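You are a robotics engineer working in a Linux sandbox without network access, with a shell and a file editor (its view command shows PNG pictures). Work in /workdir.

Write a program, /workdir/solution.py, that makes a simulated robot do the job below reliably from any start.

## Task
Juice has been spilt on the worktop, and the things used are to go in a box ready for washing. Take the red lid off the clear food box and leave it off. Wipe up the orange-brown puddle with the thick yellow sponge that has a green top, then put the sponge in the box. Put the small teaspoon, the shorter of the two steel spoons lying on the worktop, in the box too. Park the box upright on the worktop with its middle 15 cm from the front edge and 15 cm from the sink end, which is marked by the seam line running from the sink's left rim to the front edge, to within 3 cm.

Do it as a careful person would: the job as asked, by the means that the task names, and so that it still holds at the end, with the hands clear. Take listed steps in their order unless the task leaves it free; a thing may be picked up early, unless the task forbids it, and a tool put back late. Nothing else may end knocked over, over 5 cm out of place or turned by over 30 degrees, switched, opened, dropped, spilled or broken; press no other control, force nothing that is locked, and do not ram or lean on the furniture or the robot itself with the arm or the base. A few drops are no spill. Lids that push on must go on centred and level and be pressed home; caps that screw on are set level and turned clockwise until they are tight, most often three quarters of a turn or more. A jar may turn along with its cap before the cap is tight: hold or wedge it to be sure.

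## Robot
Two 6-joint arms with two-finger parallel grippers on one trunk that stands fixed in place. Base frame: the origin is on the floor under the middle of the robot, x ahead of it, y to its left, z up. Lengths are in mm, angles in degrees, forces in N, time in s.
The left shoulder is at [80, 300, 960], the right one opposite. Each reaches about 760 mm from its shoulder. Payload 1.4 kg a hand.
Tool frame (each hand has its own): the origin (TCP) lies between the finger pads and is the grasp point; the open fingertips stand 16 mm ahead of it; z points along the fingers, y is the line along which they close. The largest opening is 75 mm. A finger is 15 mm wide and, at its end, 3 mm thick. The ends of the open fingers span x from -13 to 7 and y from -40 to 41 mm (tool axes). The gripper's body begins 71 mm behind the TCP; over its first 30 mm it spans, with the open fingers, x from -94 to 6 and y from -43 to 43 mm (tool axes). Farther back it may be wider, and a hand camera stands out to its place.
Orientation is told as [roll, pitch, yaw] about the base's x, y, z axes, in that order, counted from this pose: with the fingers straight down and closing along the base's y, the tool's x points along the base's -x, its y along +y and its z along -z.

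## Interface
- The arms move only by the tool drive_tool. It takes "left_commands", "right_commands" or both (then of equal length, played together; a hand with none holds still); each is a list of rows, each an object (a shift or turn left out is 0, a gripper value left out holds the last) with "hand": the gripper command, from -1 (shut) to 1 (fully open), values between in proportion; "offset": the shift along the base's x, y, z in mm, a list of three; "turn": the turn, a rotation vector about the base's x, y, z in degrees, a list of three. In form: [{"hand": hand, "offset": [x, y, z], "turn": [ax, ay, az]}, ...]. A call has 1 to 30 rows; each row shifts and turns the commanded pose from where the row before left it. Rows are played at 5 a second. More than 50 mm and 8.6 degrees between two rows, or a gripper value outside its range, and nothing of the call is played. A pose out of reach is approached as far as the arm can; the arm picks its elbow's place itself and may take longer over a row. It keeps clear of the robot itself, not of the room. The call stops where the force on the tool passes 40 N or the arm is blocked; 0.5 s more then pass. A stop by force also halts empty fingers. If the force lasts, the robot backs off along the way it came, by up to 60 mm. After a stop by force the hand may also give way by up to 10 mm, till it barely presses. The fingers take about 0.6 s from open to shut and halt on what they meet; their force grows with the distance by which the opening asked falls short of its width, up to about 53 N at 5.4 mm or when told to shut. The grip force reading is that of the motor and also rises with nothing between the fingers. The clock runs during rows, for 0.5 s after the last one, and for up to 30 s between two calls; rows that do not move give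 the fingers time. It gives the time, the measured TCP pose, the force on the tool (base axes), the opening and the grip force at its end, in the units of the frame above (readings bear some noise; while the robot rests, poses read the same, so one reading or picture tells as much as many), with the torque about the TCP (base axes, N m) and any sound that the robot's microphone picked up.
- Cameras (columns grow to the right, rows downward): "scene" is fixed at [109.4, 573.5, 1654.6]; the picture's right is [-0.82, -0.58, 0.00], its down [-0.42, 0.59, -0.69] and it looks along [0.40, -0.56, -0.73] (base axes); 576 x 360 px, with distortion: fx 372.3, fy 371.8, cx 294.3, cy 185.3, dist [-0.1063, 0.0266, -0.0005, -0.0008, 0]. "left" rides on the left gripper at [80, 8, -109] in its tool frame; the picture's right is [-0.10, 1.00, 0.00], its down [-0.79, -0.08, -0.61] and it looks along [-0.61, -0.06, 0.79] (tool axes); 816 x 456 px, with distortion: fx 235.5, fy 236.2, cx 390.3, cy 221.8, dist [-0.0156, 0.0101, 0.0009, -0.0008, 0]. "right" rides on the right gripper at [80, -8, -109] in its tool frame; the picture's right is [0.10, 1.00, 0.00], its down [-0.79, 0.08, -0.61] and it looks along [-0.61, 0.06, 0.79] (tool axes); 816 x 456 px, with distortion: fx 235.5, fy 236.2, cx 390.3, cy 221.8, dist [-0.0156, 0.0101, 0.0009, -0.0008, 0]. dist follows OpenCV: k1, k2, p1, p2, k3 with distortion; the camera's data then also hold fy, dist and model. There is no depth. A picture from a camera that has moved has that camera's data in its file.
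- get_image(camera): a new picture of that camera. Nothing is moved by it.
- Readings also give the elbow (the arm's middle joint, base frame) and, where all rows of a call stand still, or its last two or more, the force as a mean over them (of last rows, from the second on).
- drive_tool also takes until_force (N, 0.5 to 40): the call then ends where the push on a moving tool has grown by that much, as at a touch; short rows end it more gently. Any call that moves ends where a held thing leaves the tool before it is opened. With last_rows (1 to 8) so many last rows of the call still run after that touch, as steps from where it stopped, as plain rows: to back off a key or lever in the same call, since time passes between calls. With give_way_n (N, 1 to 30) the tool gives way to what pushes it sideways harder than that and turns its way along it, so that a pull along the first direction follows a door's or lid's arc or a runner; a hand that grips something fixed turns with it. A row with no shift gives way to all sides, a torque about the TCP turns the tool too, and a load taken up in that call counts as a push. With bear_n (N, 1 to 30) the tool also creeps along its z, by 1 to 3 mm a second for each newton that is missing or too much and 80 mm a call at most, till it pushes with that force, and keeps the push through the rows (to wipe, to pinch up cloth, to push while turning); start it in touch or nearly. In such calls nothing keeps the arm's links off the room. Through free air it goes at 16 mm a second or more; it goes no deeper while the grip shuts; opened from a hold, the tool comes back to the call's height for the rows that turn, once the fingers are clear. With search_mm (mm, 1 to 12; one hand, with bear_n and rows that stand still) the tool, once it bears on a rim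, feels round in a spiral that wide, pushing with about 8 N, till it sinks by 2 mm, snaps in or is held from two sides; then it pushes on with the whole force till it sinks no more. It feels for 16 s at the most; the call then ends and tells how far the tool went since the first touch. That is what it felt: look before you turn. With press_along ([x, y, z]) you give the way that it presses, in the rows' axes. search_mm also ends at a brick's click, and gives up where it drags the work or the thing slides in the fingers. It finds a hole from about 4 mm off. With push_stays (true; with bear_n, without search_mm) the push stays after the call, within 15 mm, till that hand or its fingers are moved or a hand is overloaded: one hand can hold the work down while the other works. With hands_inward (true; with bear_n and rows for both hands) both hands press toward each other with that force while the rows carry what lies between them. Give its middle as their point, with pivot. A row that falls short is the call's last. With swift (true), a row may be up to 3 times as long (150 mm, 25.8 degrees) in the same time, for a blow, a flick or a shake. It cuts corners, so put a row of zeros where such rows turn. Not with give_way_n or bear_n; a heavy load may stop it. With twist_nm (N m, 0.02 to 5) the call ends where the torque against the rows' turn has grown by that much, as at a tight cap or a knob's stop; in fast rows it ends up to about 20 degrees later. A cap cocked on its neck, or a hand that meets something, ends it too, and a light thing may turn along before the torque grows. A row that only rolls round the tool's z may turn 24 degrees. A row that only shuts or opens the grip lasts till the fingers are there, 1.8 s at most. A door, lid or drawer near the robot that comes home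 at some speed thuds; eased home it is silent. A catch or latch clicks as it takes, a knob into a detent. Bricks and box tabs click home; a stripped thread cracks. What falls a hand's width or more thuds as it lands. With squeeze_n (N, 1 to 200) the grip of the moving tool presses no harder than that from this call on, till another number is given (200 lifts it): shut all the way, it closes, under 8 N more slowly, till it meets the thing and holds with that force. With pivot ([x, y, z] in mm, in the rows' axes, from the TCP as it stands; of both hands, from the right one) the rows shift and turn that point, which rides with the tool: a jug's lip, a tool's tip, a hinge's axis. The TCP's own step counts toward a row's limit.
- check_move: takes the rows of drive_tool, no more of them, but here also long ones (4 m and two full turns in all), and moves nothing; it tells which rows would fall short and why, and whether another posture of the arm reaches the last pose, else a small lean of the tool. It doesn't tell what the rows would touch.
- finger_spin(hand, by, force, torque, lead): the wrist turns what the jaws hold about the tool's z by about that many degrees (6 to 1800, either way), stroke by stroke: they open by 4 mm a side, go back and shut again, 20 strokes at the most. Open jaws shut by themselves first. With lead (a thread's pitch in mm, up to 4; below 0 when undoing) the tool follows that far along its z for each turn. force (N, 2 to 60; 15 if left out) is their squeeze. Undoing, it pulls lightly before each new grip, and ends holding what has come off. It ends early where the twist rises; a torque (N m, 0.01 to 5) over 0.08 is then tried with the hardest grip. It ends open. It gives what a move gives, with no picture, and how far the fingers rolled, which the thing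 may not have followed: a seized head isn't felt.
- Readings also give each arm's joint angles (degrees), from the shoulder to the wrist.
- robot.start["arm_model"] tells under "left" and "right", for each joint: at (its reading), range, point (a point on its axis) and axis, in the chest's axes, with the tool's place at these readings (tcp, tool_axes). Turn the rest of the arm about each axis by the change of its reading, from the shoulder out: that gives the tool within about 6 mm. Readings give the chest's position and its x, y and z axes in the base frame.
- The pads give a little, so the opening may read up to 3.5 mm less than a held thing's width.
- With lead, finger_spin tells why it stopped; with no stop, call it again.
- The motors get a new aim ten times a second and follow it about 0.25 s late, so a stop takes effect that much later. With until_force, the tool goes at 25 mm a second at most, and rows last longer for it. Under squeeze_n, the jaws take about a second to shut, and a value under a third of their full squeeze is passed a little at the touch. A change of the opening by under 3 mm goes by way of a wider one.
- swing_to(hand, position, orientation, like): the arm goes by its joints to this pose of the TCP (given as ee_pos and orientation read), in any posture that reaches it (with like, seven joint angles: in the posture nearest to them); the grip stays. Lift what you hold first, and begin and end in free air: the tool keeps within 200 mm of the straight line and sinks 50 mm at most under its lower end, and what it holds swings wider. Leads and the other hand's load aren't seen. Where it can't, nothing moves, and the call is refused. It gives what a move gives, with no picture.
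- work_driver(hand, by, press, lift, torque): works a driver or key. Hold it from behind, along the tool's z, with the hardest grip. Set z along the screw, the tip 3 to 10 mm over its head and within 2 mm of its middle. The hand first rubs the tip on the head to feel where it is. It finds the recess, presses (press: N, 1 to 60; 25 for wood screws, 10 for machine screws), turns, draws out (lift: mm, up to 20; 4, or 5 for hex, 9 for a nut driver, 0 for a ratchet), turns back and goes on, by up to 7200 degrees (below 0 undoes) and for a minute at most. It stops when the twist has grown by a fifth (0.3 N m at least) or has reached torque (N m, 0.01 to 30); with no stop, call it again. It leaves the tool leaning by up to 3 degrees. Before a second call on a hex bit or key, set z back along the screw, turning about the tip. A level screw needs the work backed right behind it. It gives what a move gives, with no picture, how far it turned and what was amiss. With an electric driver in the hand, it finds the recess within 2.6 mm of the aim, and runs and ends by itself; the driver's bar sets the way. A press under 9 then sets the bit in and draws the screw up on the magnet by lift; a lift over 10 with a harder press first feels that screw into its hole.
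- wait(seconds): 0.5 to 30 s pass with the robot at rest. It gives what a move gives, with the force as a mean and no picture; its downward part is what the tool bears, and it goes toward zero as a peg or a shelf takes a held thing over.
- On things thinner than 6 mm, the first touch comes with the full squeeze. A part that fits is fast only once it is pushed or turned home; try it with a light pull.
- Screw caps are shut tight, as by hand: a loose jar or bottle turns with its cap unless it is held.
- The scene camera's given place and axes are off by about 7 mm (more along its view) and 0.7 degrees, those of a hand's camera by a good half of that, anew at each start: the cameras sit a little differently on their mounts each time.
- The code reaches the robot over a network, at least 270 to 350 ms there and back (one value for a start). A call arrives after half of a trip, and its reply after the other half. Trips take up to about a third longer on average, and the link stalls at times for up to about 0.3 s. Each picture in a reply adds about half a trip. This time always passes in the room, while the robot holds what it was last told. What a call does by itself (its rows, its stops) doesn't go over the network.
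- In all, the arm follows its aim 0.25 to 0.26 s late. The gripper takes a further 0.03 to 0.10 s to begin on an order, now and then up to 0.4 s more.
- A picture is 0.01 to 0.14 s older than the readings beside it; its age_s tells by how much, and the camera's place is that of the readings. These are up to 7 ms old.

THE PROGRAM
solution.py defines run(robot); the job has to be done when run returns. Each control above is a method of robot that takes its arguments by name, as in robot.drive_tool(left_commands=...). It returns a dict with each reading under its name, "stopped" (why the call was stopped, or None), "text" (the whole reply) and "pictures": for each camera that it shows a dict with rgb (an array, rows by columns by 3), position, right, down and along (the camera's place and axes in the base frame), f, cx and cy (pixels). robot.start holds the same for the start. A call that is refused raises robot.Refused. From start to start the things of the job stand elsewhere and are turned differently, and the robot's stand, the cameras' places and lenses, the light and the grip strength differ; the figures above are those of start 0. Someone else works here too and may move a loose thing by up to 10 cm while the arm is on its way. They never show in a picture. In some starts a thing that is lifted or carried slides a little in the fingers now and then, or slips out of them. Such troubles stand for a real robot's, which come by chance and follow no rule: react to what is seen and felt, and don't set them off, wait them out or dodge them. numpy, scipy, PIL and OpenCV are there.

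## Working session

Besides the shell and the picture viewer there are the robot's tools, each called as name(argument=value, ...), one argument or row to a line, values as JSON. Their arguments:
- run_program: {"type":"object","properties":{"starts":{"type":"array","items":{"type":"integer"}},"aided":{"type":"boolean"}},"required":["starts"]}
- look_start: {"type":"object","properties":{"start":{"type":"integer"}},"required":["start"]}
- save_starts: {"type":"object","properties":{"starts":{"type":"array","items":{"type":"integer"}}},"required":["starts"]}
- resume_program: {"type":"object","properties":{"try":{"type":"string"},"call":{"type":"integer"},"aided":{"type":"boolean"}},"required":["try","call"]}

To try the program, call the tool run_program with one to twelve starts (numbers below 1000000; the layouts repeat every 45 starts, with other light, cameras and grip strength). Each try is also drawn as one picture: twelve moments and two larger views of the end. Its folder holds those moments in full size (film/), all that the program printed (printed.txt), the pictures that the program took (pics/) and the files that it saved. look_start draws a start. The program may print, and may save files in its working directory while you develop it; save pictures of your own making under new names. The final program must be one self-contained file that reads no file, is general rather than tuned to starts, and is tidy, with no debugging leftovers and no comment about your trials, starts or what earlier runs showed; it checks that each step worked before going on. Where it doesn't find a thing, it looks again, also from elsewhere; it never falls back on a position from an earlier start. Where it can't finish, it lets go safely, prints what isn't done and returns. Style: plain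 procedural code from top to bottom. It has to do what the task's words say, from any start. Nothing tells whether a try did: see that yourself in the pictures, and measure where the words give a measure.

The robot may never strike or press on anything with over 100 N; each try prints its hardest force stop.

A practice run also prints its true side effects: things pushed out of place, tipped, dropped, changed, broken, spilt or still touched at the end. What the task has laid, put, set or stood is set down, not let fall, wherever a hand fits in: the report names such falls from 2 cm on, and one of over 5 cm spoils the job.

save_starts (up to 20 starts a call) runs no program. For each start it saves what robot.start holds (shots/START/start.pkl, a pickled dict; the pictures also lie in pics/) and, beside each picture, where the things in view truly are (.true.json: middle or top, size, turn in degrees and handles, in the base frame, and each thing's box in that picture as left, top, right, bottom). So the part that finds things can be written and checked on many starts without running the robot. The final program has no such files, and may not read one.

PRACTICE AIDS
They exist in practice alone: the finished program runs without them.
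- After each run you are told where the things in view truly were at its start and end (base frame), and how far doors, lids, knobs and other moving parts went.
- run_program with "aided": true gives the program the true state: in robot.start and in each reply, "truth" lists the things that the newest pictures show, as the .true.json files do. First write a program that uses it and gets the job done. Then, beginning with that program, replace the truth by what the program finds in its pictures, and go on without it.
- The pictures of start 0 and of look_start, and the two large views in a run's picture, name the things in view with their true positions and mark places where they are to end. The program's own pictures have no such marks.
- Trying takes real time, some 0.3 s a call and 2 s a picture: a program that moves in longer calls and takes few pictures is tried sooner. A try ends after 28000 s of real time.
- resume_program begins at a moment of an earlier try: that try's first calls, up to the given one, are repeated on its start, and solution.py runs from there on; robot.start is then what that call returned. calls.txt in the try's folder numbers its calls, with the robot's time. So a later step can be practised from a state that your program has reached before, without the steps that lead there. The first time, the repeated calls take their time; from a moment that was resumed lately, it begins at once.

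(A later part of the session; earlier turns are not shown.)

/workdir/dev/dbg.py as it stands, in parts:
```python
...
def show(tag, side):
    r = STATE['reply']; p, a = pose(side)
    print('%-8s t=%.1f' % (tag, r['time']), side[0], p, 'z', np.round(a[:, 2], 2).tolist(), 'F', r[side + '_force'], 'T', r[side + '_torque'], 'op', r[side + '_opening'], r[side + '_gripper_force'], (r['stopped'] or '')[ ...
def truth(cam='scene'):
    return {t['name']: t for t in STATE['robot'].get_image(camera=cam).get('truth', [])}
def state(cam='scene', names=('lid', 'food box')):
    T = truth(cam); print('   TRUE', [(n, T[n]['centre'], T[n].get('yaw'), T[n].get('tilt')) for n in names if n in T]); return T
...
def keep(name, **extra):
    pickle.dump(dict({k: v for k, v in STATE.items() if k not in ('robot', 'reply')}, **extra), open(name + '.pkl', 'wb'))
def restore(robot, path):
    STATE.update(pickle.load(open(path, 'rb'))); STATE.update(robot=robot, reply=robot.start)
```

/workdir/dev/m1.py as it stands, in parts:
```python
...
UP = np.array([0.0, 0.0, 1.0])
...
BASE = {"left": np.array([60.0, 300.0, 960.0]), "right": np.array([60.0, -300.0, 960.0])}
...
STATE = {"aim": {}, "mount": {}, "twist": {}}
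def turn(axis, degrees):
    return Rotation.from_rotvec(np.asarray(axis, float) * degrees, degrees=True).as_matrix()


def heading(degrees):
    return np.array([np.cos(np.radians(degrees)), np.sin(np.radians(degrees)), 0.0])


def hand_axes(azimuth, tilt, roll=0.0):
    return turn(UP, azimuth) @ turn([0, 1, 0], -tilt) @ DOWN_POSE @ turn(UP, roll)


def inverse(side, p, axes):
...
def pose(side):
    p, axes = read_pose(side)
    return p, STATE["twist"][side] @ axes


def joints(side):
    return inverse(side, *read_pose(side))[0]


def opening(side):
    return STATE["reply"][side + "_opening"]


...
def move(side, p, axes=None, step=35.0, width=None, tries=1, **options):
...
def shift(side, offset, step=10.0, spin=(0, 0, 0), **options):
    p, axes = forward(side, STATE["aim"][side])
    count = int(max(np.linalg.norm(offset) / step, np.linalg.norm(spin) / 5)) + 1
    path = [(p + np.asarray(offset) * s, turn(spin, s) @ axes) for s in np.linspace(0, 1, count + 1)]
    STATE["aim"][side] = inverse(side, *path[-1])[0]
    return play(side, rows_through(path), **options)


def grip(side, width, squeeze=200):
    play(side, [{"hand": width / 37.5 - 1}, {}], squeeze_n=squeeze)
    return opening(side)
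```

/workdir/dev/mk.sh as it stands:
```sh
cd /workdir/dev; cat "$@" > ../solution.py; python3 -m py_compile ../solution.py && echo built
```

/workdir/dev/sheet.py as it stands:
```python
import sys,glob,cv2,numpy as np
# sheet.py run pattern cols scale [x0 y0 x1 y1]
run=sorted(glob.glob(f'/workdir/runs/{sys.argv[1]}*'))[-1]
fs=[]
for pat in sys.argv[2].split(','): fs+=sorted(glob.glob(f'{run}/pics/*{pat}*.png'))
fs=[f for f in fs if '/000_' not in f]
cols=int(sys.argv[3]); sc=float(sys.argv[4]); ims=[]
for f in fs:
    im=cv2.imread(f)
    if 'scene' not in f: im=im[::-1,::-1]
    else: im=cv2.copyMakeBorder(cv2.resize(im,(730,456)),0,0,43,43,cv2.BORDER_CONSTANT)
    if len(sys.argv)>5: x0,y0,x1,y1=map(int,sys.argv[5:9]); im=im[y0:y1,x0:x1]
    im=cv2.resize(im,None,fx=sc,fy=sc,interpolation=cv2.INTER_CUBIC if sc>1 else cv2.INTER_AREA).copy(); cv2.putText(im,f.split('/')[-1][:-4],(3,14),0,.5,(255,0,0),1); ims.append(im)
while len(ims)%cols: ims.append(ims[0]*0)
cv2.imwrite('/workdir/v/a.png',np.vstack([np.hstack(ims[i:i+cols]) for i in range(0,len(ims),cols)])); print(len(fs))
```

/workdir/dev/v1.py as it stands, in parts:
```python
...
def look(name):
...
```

View /workdir/v/a.png

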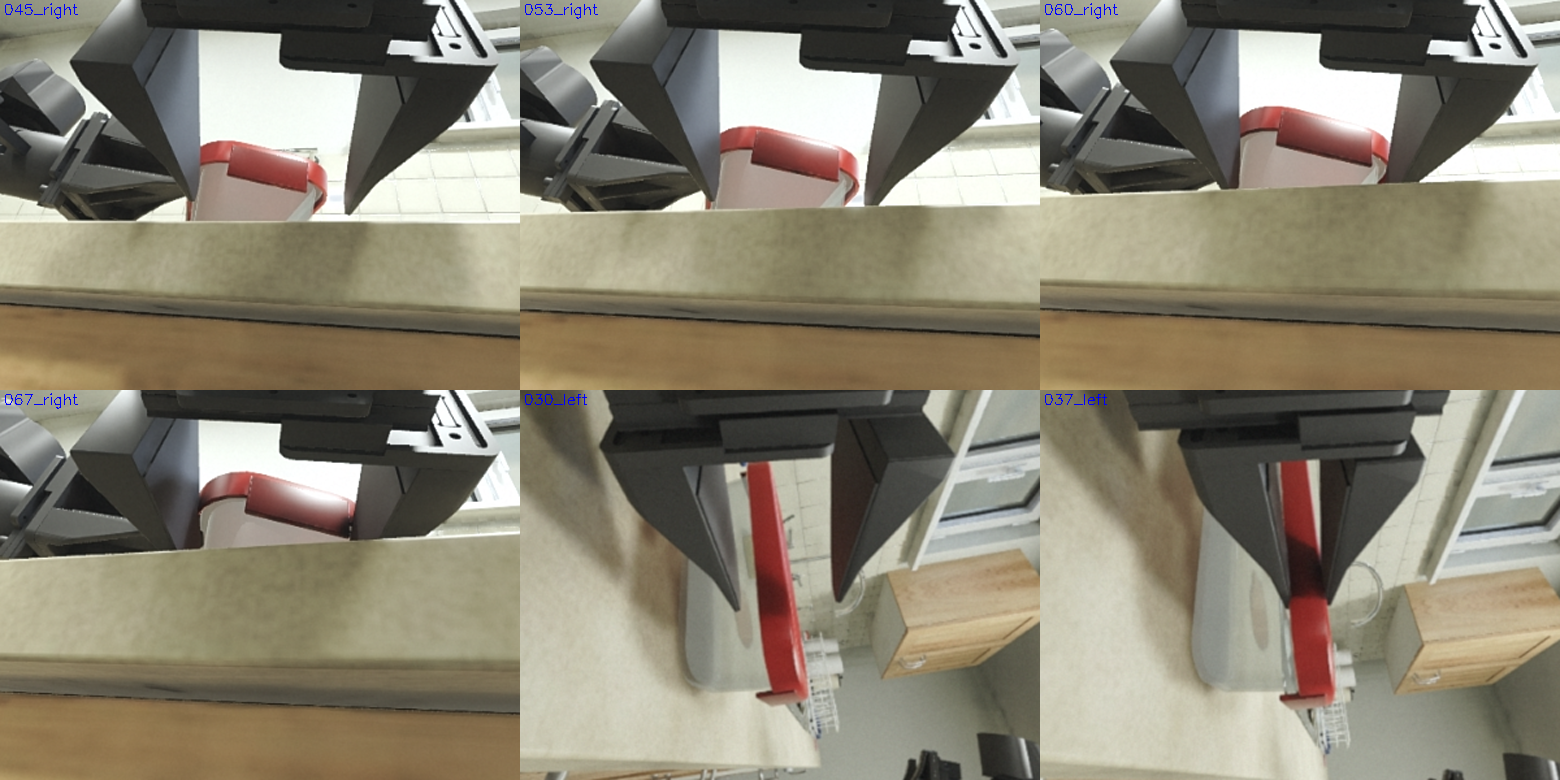

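```bash
cd /workdir/dev; cat > e.py <<'E'


def run(robot):
    restore(robot,'/workdir/runs/023_start0/s8.pkl'); yaw=25
    def rec(tag):
        T=truth(); q=T['food box']; p,a=pose('right'); r=STATE['reply']
        print(tag,turn(UP,-q['yaw'])@(p+a[:,2]*15+np.sign(a[1,1])*a[:,1]*opening('right')/2-q['centre']-np.array([0,-4.5,0])),q['centre'],q['yaw'],q['tilt'],'lid',T['lid']['centre'],T['lid']['tilt'],'az %.1f'%np.degrees(np.arctan2(a[1,2],a[0,2])),r['right_force'],'op',opening('right'),r['right_gripper_force'],'L',r['left_force'],r['left_opening'])
        return q
    for i in range(6):
        shift('right',heading(yaw)*5); q=rec('in')
        if q['centre'][0]>512: break
    look('right'); keep('in')
    for sq in (8,20,40,200):
        grip('right',0,sq); rec('grip%d'%sq)
    STATE['reply']=robot.wait(seconds=2); rec('wait'); look('right'); keep('held')
E
sh mk.sh m1.py v1.py dbg.py e.py
```

```text
built
```

resume_program(
  try="runs/023_start0",
  call=59,
  aided=true,
)

```text
start 0: the program ran to its end; ended at 77 s after 14 calls; force stops 0; side effects: food box is still touched; food box/cap is still touched; sponge was laid on the spill, not wiped over it; picture: runs/024_start0/film.png
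truly, at the start (base frame, mm): food box middle [620.0, 50.0, 930.0], turned 0.0 degrees; sponge middle [670.0, -160.0, 916.0]; teaspoon middle [616.0, 291.0, 907.0], turned 78.0 degrees; worktop top [760.0, 520.0, 900.0], turned -90.0 degrees; scouring pad middle [530.0, 400.0, 905.0]; top kitchen drawer middle [622.0, 85.0, 777.0], slid to 0.0 (shut 0.0, open 475.0); lid middle [620.0, 50.0, 959.0], turned 0.0 degrees; mug middle [510.0, 684.0, 954.0], turned -90.0 degrees
truly, at the end (base frame, mm): food box middle [535.0, 69.0, 935.0], turned 31.0 degrees; sponge middle [670.0, -160.0, 916.0]; teaspoon middle [616.0, 291.0, 907.0], turned 78.0 degrees; worktop top [760.0, 520.0, 900.0], turned -90.0 degrees; lid middle [534.0, 68.0, 964.0], turned 31.0 degrees; top kitchen drawer middle [622.0, 85.0, 777.0], slid to 0.0 (shut 0.0, open 475.0); scouring pad middle [530.0, 400.0, 905.0]; second kitchen drawer middle [622.0, 85.0, 634.0], slid to 0.0 (shut 0.0, open 475.0); dish brush middle [875.0, 0.0, 920.0], turned 82.0 degrees
truly, parts that move: top kitchen drawer slides from 0 (shut) to 475 (open) mm: 0 at the start, 0 to 0 on the way, 0 at the end; second kitchen drawer slides from 0 (shut) to 475 (open) mm: 0 at the start, 0 to 0 on the way, 0 at the end
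in [-29.2  37.6 -14.5] [513.0, 57.0, 933.0] 26.0 2 lid [513.0, 56.0, 962.0] 2 az 9.9 [-4.0, -4.9, 2.0] op 75.0 0.0 L [1.2, 0.3, -0.2] 16.0
grip8 [-29.4  36.9 -14.6] [514.0, 57.0, 933.0] 26.0 2 lid [514.0, 56.0, 962.0] 2 az 9.8 [-3.2, -1.7, 1.3] op 73.5 7.2 L [1.7, -0.2, -0.7] 16.0
grip20 [-34.4  36.6 -15.9] [519.0, 59.0, 933.0] 27.0 3 lid [519.0, 58.0, 962.0] 3 az 9.8 [-1.4, -1.1, 3.1] op 69.2 15.3 L [1.9, 0.3, -1.6] 16.0
grip40 [-58.1  23.  -23.1] [533.0, 68.0, 934.0] 31.0 4 lid [532.0, 67.0, 963.0] 4 az 10.6 [1.4, 2.8, -2.1] op 28.3 0.2 L [-0.1, -0.2, -1.2] 16.0
grip200 [-65.7  12.7 -25.5] [535.0, 69.0, 935.0] 31.0 4 lid [534.0, 68.0, 964.0] 4 az 11.1 [-0.1, 0.4, 0.5] op 0.0 0.0 L [0.0, -0.1, -0.2] 16.0
wait [-65.7  12.7 -25.5] [535.0, 69.0, 935.0] 31.0 4 lid [534.0, 68.0, 964.0] 4 az 11.1 [-0.9, 1.0, -0.3] op 0.0 0.0 L [0.2, 0.5, -0.2] 16.0
```

```bash
cd /workdir/dev; sed -n 28,40p ../runs/023_start0/calls.txt; cat > e.py <<'E'


def run(robot):
    restore(robot,'/workdir/runs/023_start0/s.pkl')
    def rec(tag):
        T=truth(); q=T['food box']; p,a=pose('right'); r=STATE['reply']
        print(tag,turn(UP,-q['yaw'])@(p+a[:,2]*15-q['centre']-np.array([0,-4.5,0])),q['centre'],q['yaw'],q['tilt'],'lid',T['lid']['centre'],T['lid']['tilt'],'az %.1f'%np.degrees(np.arctan2(a[1,2],a[0,2])),r['right_force'],'op',opening('right'),r['right_gripper_force'],'L',r['left_force'],r['left_opening'])
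        return q
    p,A=pose('left'); move('left',p+[-20,0,22],hand_axes(-80,92,-90),tries=2); show('A','left'); T=state()
    b=np.array(T['food box']['centre'],float)+[0,-4.5,0]; yaw=T['food box']['yaw']; z0=b[2]-30; b[2]=0
    Z=turn(UP,yaw); B=hand_axes(yaw,88)
    at=lambda x,y,z: b+Z@[x,y,z]-B[:,2]*[1,1,0]*15
    move('right',at(-150,0,980),hand_axes(yaw,60))
    move('right',at(-110,0,930),B); state()
    move('right',at(-75,0,z0-8),B,tries=2); show('b0','right'); look('right'); rec('b0')
    for i in range(9):
        shift('right',heading(yaw)*7); rec('in')
        if i%3==2: look('right')
        keep('s%d'%i)
E
sh mk.sh m1.py v1.py dbg.py e.py
```

```text
28 34.4 s get_image
29 36.1 s drive_tool
30 36.4 s get_image
31 36.9 s get_image
32 39.0 s drive_tool
33 39.4 s get_image
34 42.5 s drive_tool
35 44.4 s drive_tool
36 44.8 s get_image
37 46.0 s drive_tool
38 47.1 s drive_tool
39 47.4 s get_image
40 48.0 s get_image
built
```

resume_program(
  try="runs/023_start0",
  call=33,
  aided=true,
)

```text
start 0: the program ran to its end; ended at 67 s after 30 calls; force stops 0; side effects: food box is still touched; food box/cap is still touched; sponge was laid on the spill, not wiped over it; picture: runs/025_start0/film.png
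truly, at the start (base frame, mm): food box middle [620.0, 50.0, 930.0], turned 0.0 degrees; sponge middle [670.0, -160.0, 916.0]; teaspoon middle [616.0, 291.0, 907.0], turned 78.0 degrees; worktop top [760.0, 520.0, 900.0], turned -90.0 degrees; scouring pad middle [530.0, 400.0, 905.0]; top kitchen drawer middle [622.0, 85.0, 777.0], slid to 0.0 (shut 0.0, open 475.0); lid middle [620.0, 50.0, 959.0], turned 0.0 degrees; mug middle [510.0, 684.0, 954.0], turned -90.0 degrees
truly, at the end (base frame, mm): food box middle [497.0, 52.0, 964.0], turned 20.0 degrees; sponge middle [670.0, -160.0, 916.0]; teaspoon middle [616.0, 291.0, 907.0], turned 78.0 degrees; worktop top [760.0, 520.0, 900.0], turned -90.0 degrees; lid middle [496.0, 55.0, 993.0], turned 20.0 degrees; top kitchen drawer middle [622.0, 85.0, 777.0], slid to 0.0 (shut 0.0, open 475.0); scouring pad middle [530.0, 400.0, 905.0]; second kitchen drawer middle [622.0, 85.0, 634.0], slid to 0.0 (shut 0.0, open 475.0); dish brush middle [875.0, 0.0, 920.0], turned 82.0 degrees
truly, parts that move: top kitchen drawer slides from 0 (shut) to 475 (open) mm: 0 at the start, 0 to 0 on the way, 0 at the end; second kitchen drawer slides from 0 (shut) to 475 (open) mm: 0 at the start, 0 to 0 on the way, 0 at the end
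A        t=41.9 l [418.2  90.7 988.7] z [0.16, -0.99, 0.03] F [0.4, 0.1, -3.6] T [0.09, 0.03, -0.02] op 16.0 52.7  []
   TRUE [('lid', [485.0, 48.0, 990.0], 17.0, 7), ('food box', [485.0, 44.0, 961.0], 17.0, 7)]
   TRUE [('lid', [485.0, 47.0, 990.0], 17.0, 7), ('food box', [485.0, 44.0, 961.0], 17.0, 7)]
b0       t=49.2 r [399.4  12.  922.8] z [0.96, 0.29, -0.03] F [-1.6, -0.4, 4.0] T [-0.1, 0.04, -0.12] op 75.0 0.1  []
b0 [-74.9  -1.1 -39.1] [485.0, 44.0, 961.0] 17.0 7 lid [485.0, 47.0, 990.0] 7 az 17.8 [-1.6, -0.4, 4.0] op 75.0 0.1 L [0.1, 0.5, -3.1] 16.0
in [-67.7  -1.1 -37.7] [485.0, 44.0, 961.0] 17.0 7 lid [485.0, 47.0, 990.0] 7 az 17.8 [-2.5, -3.3, 1.8] op 75.0 0.1 L [-0.3, 0.3, -2.1] 16.0
in [-60.1  -0.8 -37.1] [485.0, 44.0, 961.0] 17.0 7 lid [485.0, 47.0, 990.0] 7 az 17.8 [-4.1, -2.7, 2.2] op 75.0 0.1 L [-0.4, 0.4, -2.4] 16.0
in [-53.4  -0.4 -38.5] [485.0, 44.0, 962.0] 17.0 7 lid [485.0, 47.0, 990.0] 7 az 17.9 [-2.7, -2.7, 1.0] op 75.0 0.2 L [0.3, 0.8, -2.9] 16.0
in [-46.6  -1.2 -38.8] [485.0, 44.0, 962.0] 17.0 6 lid [485.0, 47.0, 991.0] 6 az 18.0 [-2.5, -3.8, 1.7] op 75.0 0.0 L [0.6, -0.1, -2.5] 16.0
in [-40.2  -0.7 -39.1] [485.0, 44.0, 962.0] 17.0 6 lid [485.0, 47.0, 991.0] 6 az 18.0 [-3.8, -2.4, 1.2] op 75.0 0.0 L [0.4, 0.3, -1.7] 16.0
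in [-37.4  -1.4 -41.3] [489.0, 45.0, 963.0] 18.0 6 lid [488.0, 48.0, 991.0] 6 az 17.6 [-3.1, -3.0, 1.9] op 75.0 0.0 L [-1.7, -0.4, -1.8] 16.0
in [-31.9  -1.8 -42.1] [490.0, 45.0, 963.0] 18.0 6 lid [489.0, 48.0, 992.0] 6 az 17.2 [-5.1, -4.5, 2.0] op 75.0 0.1 L [0.1, -0.2, -2.2] 15.9
in [-29.8  -2.4 -41.9] [493.0, 48.0, 963.0] 19.0 6 lid [492.0, 51.0, 992.0] 6 az 17.4 [-5.0, -2.7, 2.3] op 75.0 0.0 L [-0.1, 0.8, -2.5] 15.9
in [-29.7  -3.3 -42.7] [497.0, 52.0, 964.0] 20.0 6 lid [496.0, 55.0, 992.0] 6 az 17.9 [-5.3, -3.7, 2.0] op 75.0 0.2 L [2.8, 2.7, -4.7] 15.9
```

```bash
cd /workdir/dev; python3 sheet.py 025 right,scene 3 1.3 220 100 620 400; head -4 ../runs/025_start0/printed.txt; tail -14 ../runs/025_start0/calls.txt
```

```text
17
A        t=41.9 l [418.2  90.7 988.7] z [0.16, -0.99, 0.03] F [0.4, 0.1, -3.6] T [0.09, 0.03, -0.02] op 16.0 52.7  []
   TRUE [('lid', [485.0, 48.0, 990.0], 17.0, 7), ('food box', [485.0, 44.0, 961.0], 17.0, 7)]
   TRUE [('lid', [485.0, 47.0, 990.0], 17.0, 7), ('food box', [485.0, 44.0, 961.0], 17.0, 7)]
b0       t=49.2 r [399.4  12.  922.8] z [0.96, 0.29, -0.03] F [-1.6, -0.4, 4.0] T [-0.1, 0.04, -0.12] op 75.0 0.1  []
50 56.7 s drive_tool
51 57.0 s get_image
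52 58.2 s drive_tool
53 58.6 s get_image
54 59.8 s drive_tool
55 60.4 s get_image
56 60.9 s get_image
57 62.2 s drive_tool
58 62.6 s get_image
59 63.8 s drive_tool
60 64.2 s get_image
61 65.5 s drive_tool
62 65.8 s get_image
63 66.4 s get_image
```

```bash
cd /workdir/dev; python3 sheet.py 025 right 2 1.6 220 100 620 400
```

```text
4
```

View /workdir/v/a.png

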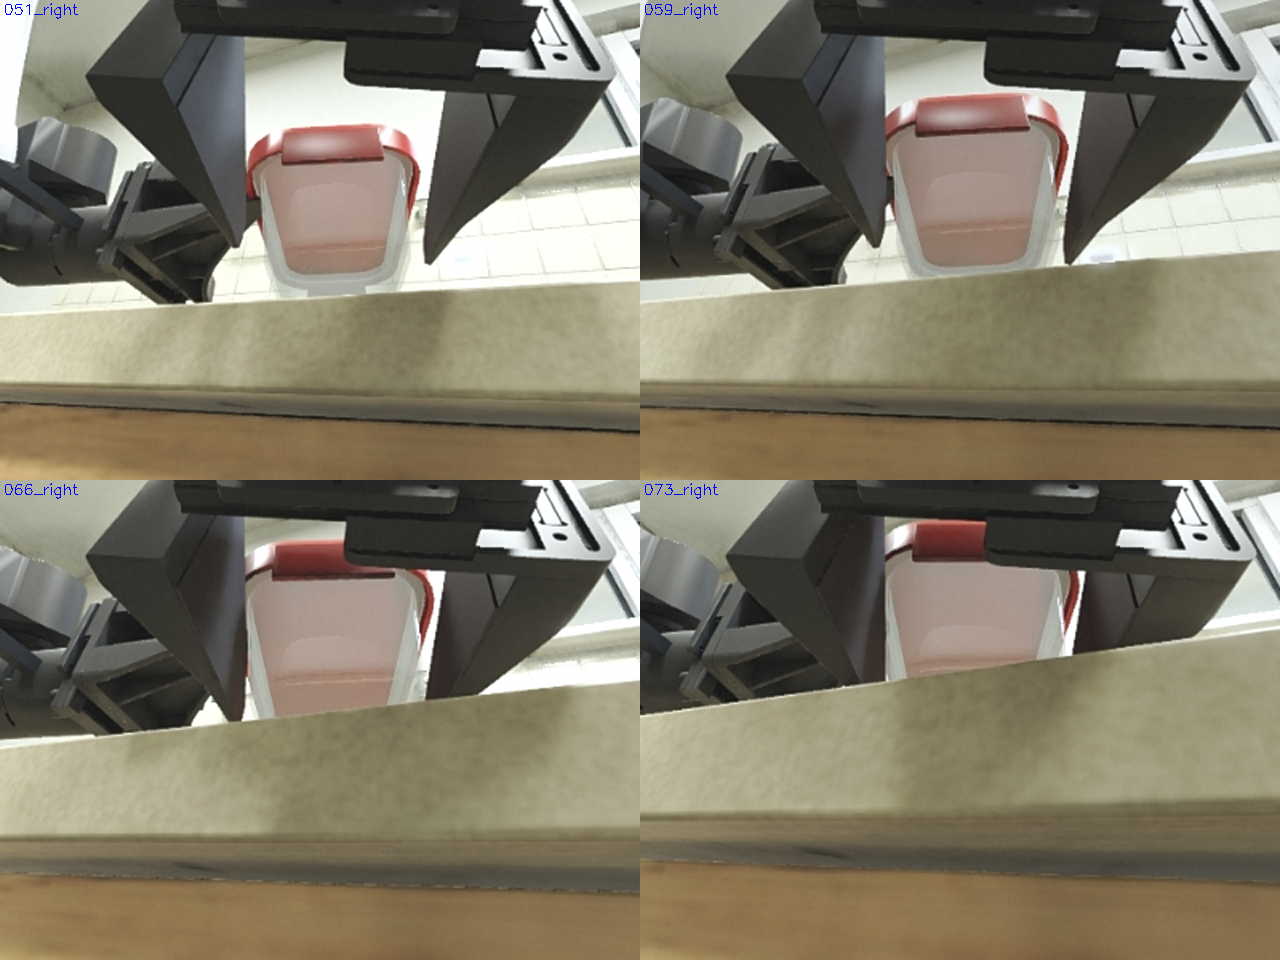

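```bash
cd /workdir/dev; cat > e.py <<'E'


def run(robot):
    restore(robot,'/workdir/runs/014_start0/s.pkl')
    for s in BASE: STATE['aim'][s]=joints(s)
    p,A=pose('left')
    move('left',[480,130,1025],A); state()
    D=turn([1,0,0],78)@A; print(D[:,2],inverse('left',[440,160,1020],D))
    move('left',[440,160,1020],D,tries=2); show('down','left'); state(); look('left')
    shift('left',[0,0,-45],step=5,until_force=6); show('touch','left'); state(); look('left')
    grip('left',40); state(); look('left'); show('open','left')
    keep('s')
E
sh mk.sh m1.py v1.py dbg.py e.py
```

```text
built
```

resume_program(
  try="runs/014_start0",
  call=18,
  aided=true,
)

```text
start 0: the program ran to its end; ended at 35 s after 12 calls; force stops 0; side effects: food box tipped; sponge was laid on the spill, not wiped over it; picture: runs/026_start0/film.png
truly, at the start (base frame, mm): food box middle [620.0, 50.0, 930.0], turned 0.0 degrees; sponge middle [670.0, -160.0, 916.0]; teaspoon middle [616.0, 291.0, 907.0], turned 78.0 degrees; worktop top [760.0, 520.0, 900.0], turned -90.0 degrees; scouring pad middle [530.0, 400.0, 905.0]; top kitchen drawer middle [622.0, 85.0, 777.0], slid to 0.0 (shut 0.0, open 475.0); lid middle [620.0, 50.0, 959.0], turned 0.0 degrees; mug middle [510.0, 684.0, 954.0], turned -90.0 degrees
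truly, at the end (base frame, mm): food box middle [478.0, 191.0, 942.0], turned 4.0 degrees; sponge middle [670.0, -160.0, 916.0]; teaspoon middle [616.0, 291.0, 907.0], turned 78.0 degrees; worktop top [760.0, 520.0, 900.0], turned -90.0 degrees; lid middle [480.0, 163.0, 949.0], turned 4.0 degrees; scouring pad middle [530.0, 400.0, 905.0]; top kitchen drawer middle [622.0, 85.0, 777.0], slid to 0.0 (shut 0.0, open 475.0); second kitchen drawer middle [622.0, 85.0, 634.0], slid to 0.0 (shut 0.0, open 475.0)
truly, parts that move: top kitchen drawer slides from 0 (shut) to 475 (open) mm: 0 at the start, 0 to 0 on the way, 0 at the end; second kitchen drawer slides from 0 (shut) to 475 (open) mm: 0 at the start, 0 to 0 on the way, 0 at the end
   TRUE [('lid', [523.0, 72.0, 995.0], 3.0, 6), ('food box', [521.0, 74.0, 966.0], 4.0, 6)]
[ 0.4 -0.  -0.9] (array([-19.9,  20.9,  70.5,  68.5,   4.8, -21.8]), np.float64(61.940262712587185))
down     t=28.1 l [ 437.5  159.7 1017.9] z [0.34, -0.04, -0.94] F [-3.7, 2.2, -2.9] T [-0.07, 0.11, -0.01] op 16.0 52.9  []
   TRUE [('lid', [478.0, 160.0, 960.0], 2.0, 84), ('food box', [477.0, 189.0, 957.0], 2.0, 84)]
touch    t=30.9 l [ 437.1  159.8 1010.5] z [0.38, -0.02, -0.93] F [0.8, -0.8, 0.5] T [-0.02, 0.14, 0.01] op 15.9 53.0 stopped in row 4 (left hand): the force on the tool changed by as much []
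   TRUE [('lid', [477.0, 160.0, 952.0], 2.0, 84), ('food box', [476.0, 189.0, 949.0], 2.0, 84)]
   TRUE [('lid', [480.0, 163.0, 949.0], 4.0, 76), ('food box', [478.0, 191.0, 942.0], 4.0, 76)]
open     t=33.4 l [ 439.9  159.8 1010.8] z [0.39, -0.01, -0.92] F [-2.3, 1.7, -0.7] T [-0.08, 0.04, -0.03] op 39.9 0.0  []
```

```bash
cd /workdir/dev; python3 sheet.py 026 left,scene 3 0.65; tail -5 ../runs/026_start0/calls.txt
```

```text
8
26 31.2 s get_image
27 31.7 s get_image
28 33.4 s drive_tool
29 33.8 s get_image
30 34.3 s get_image
```

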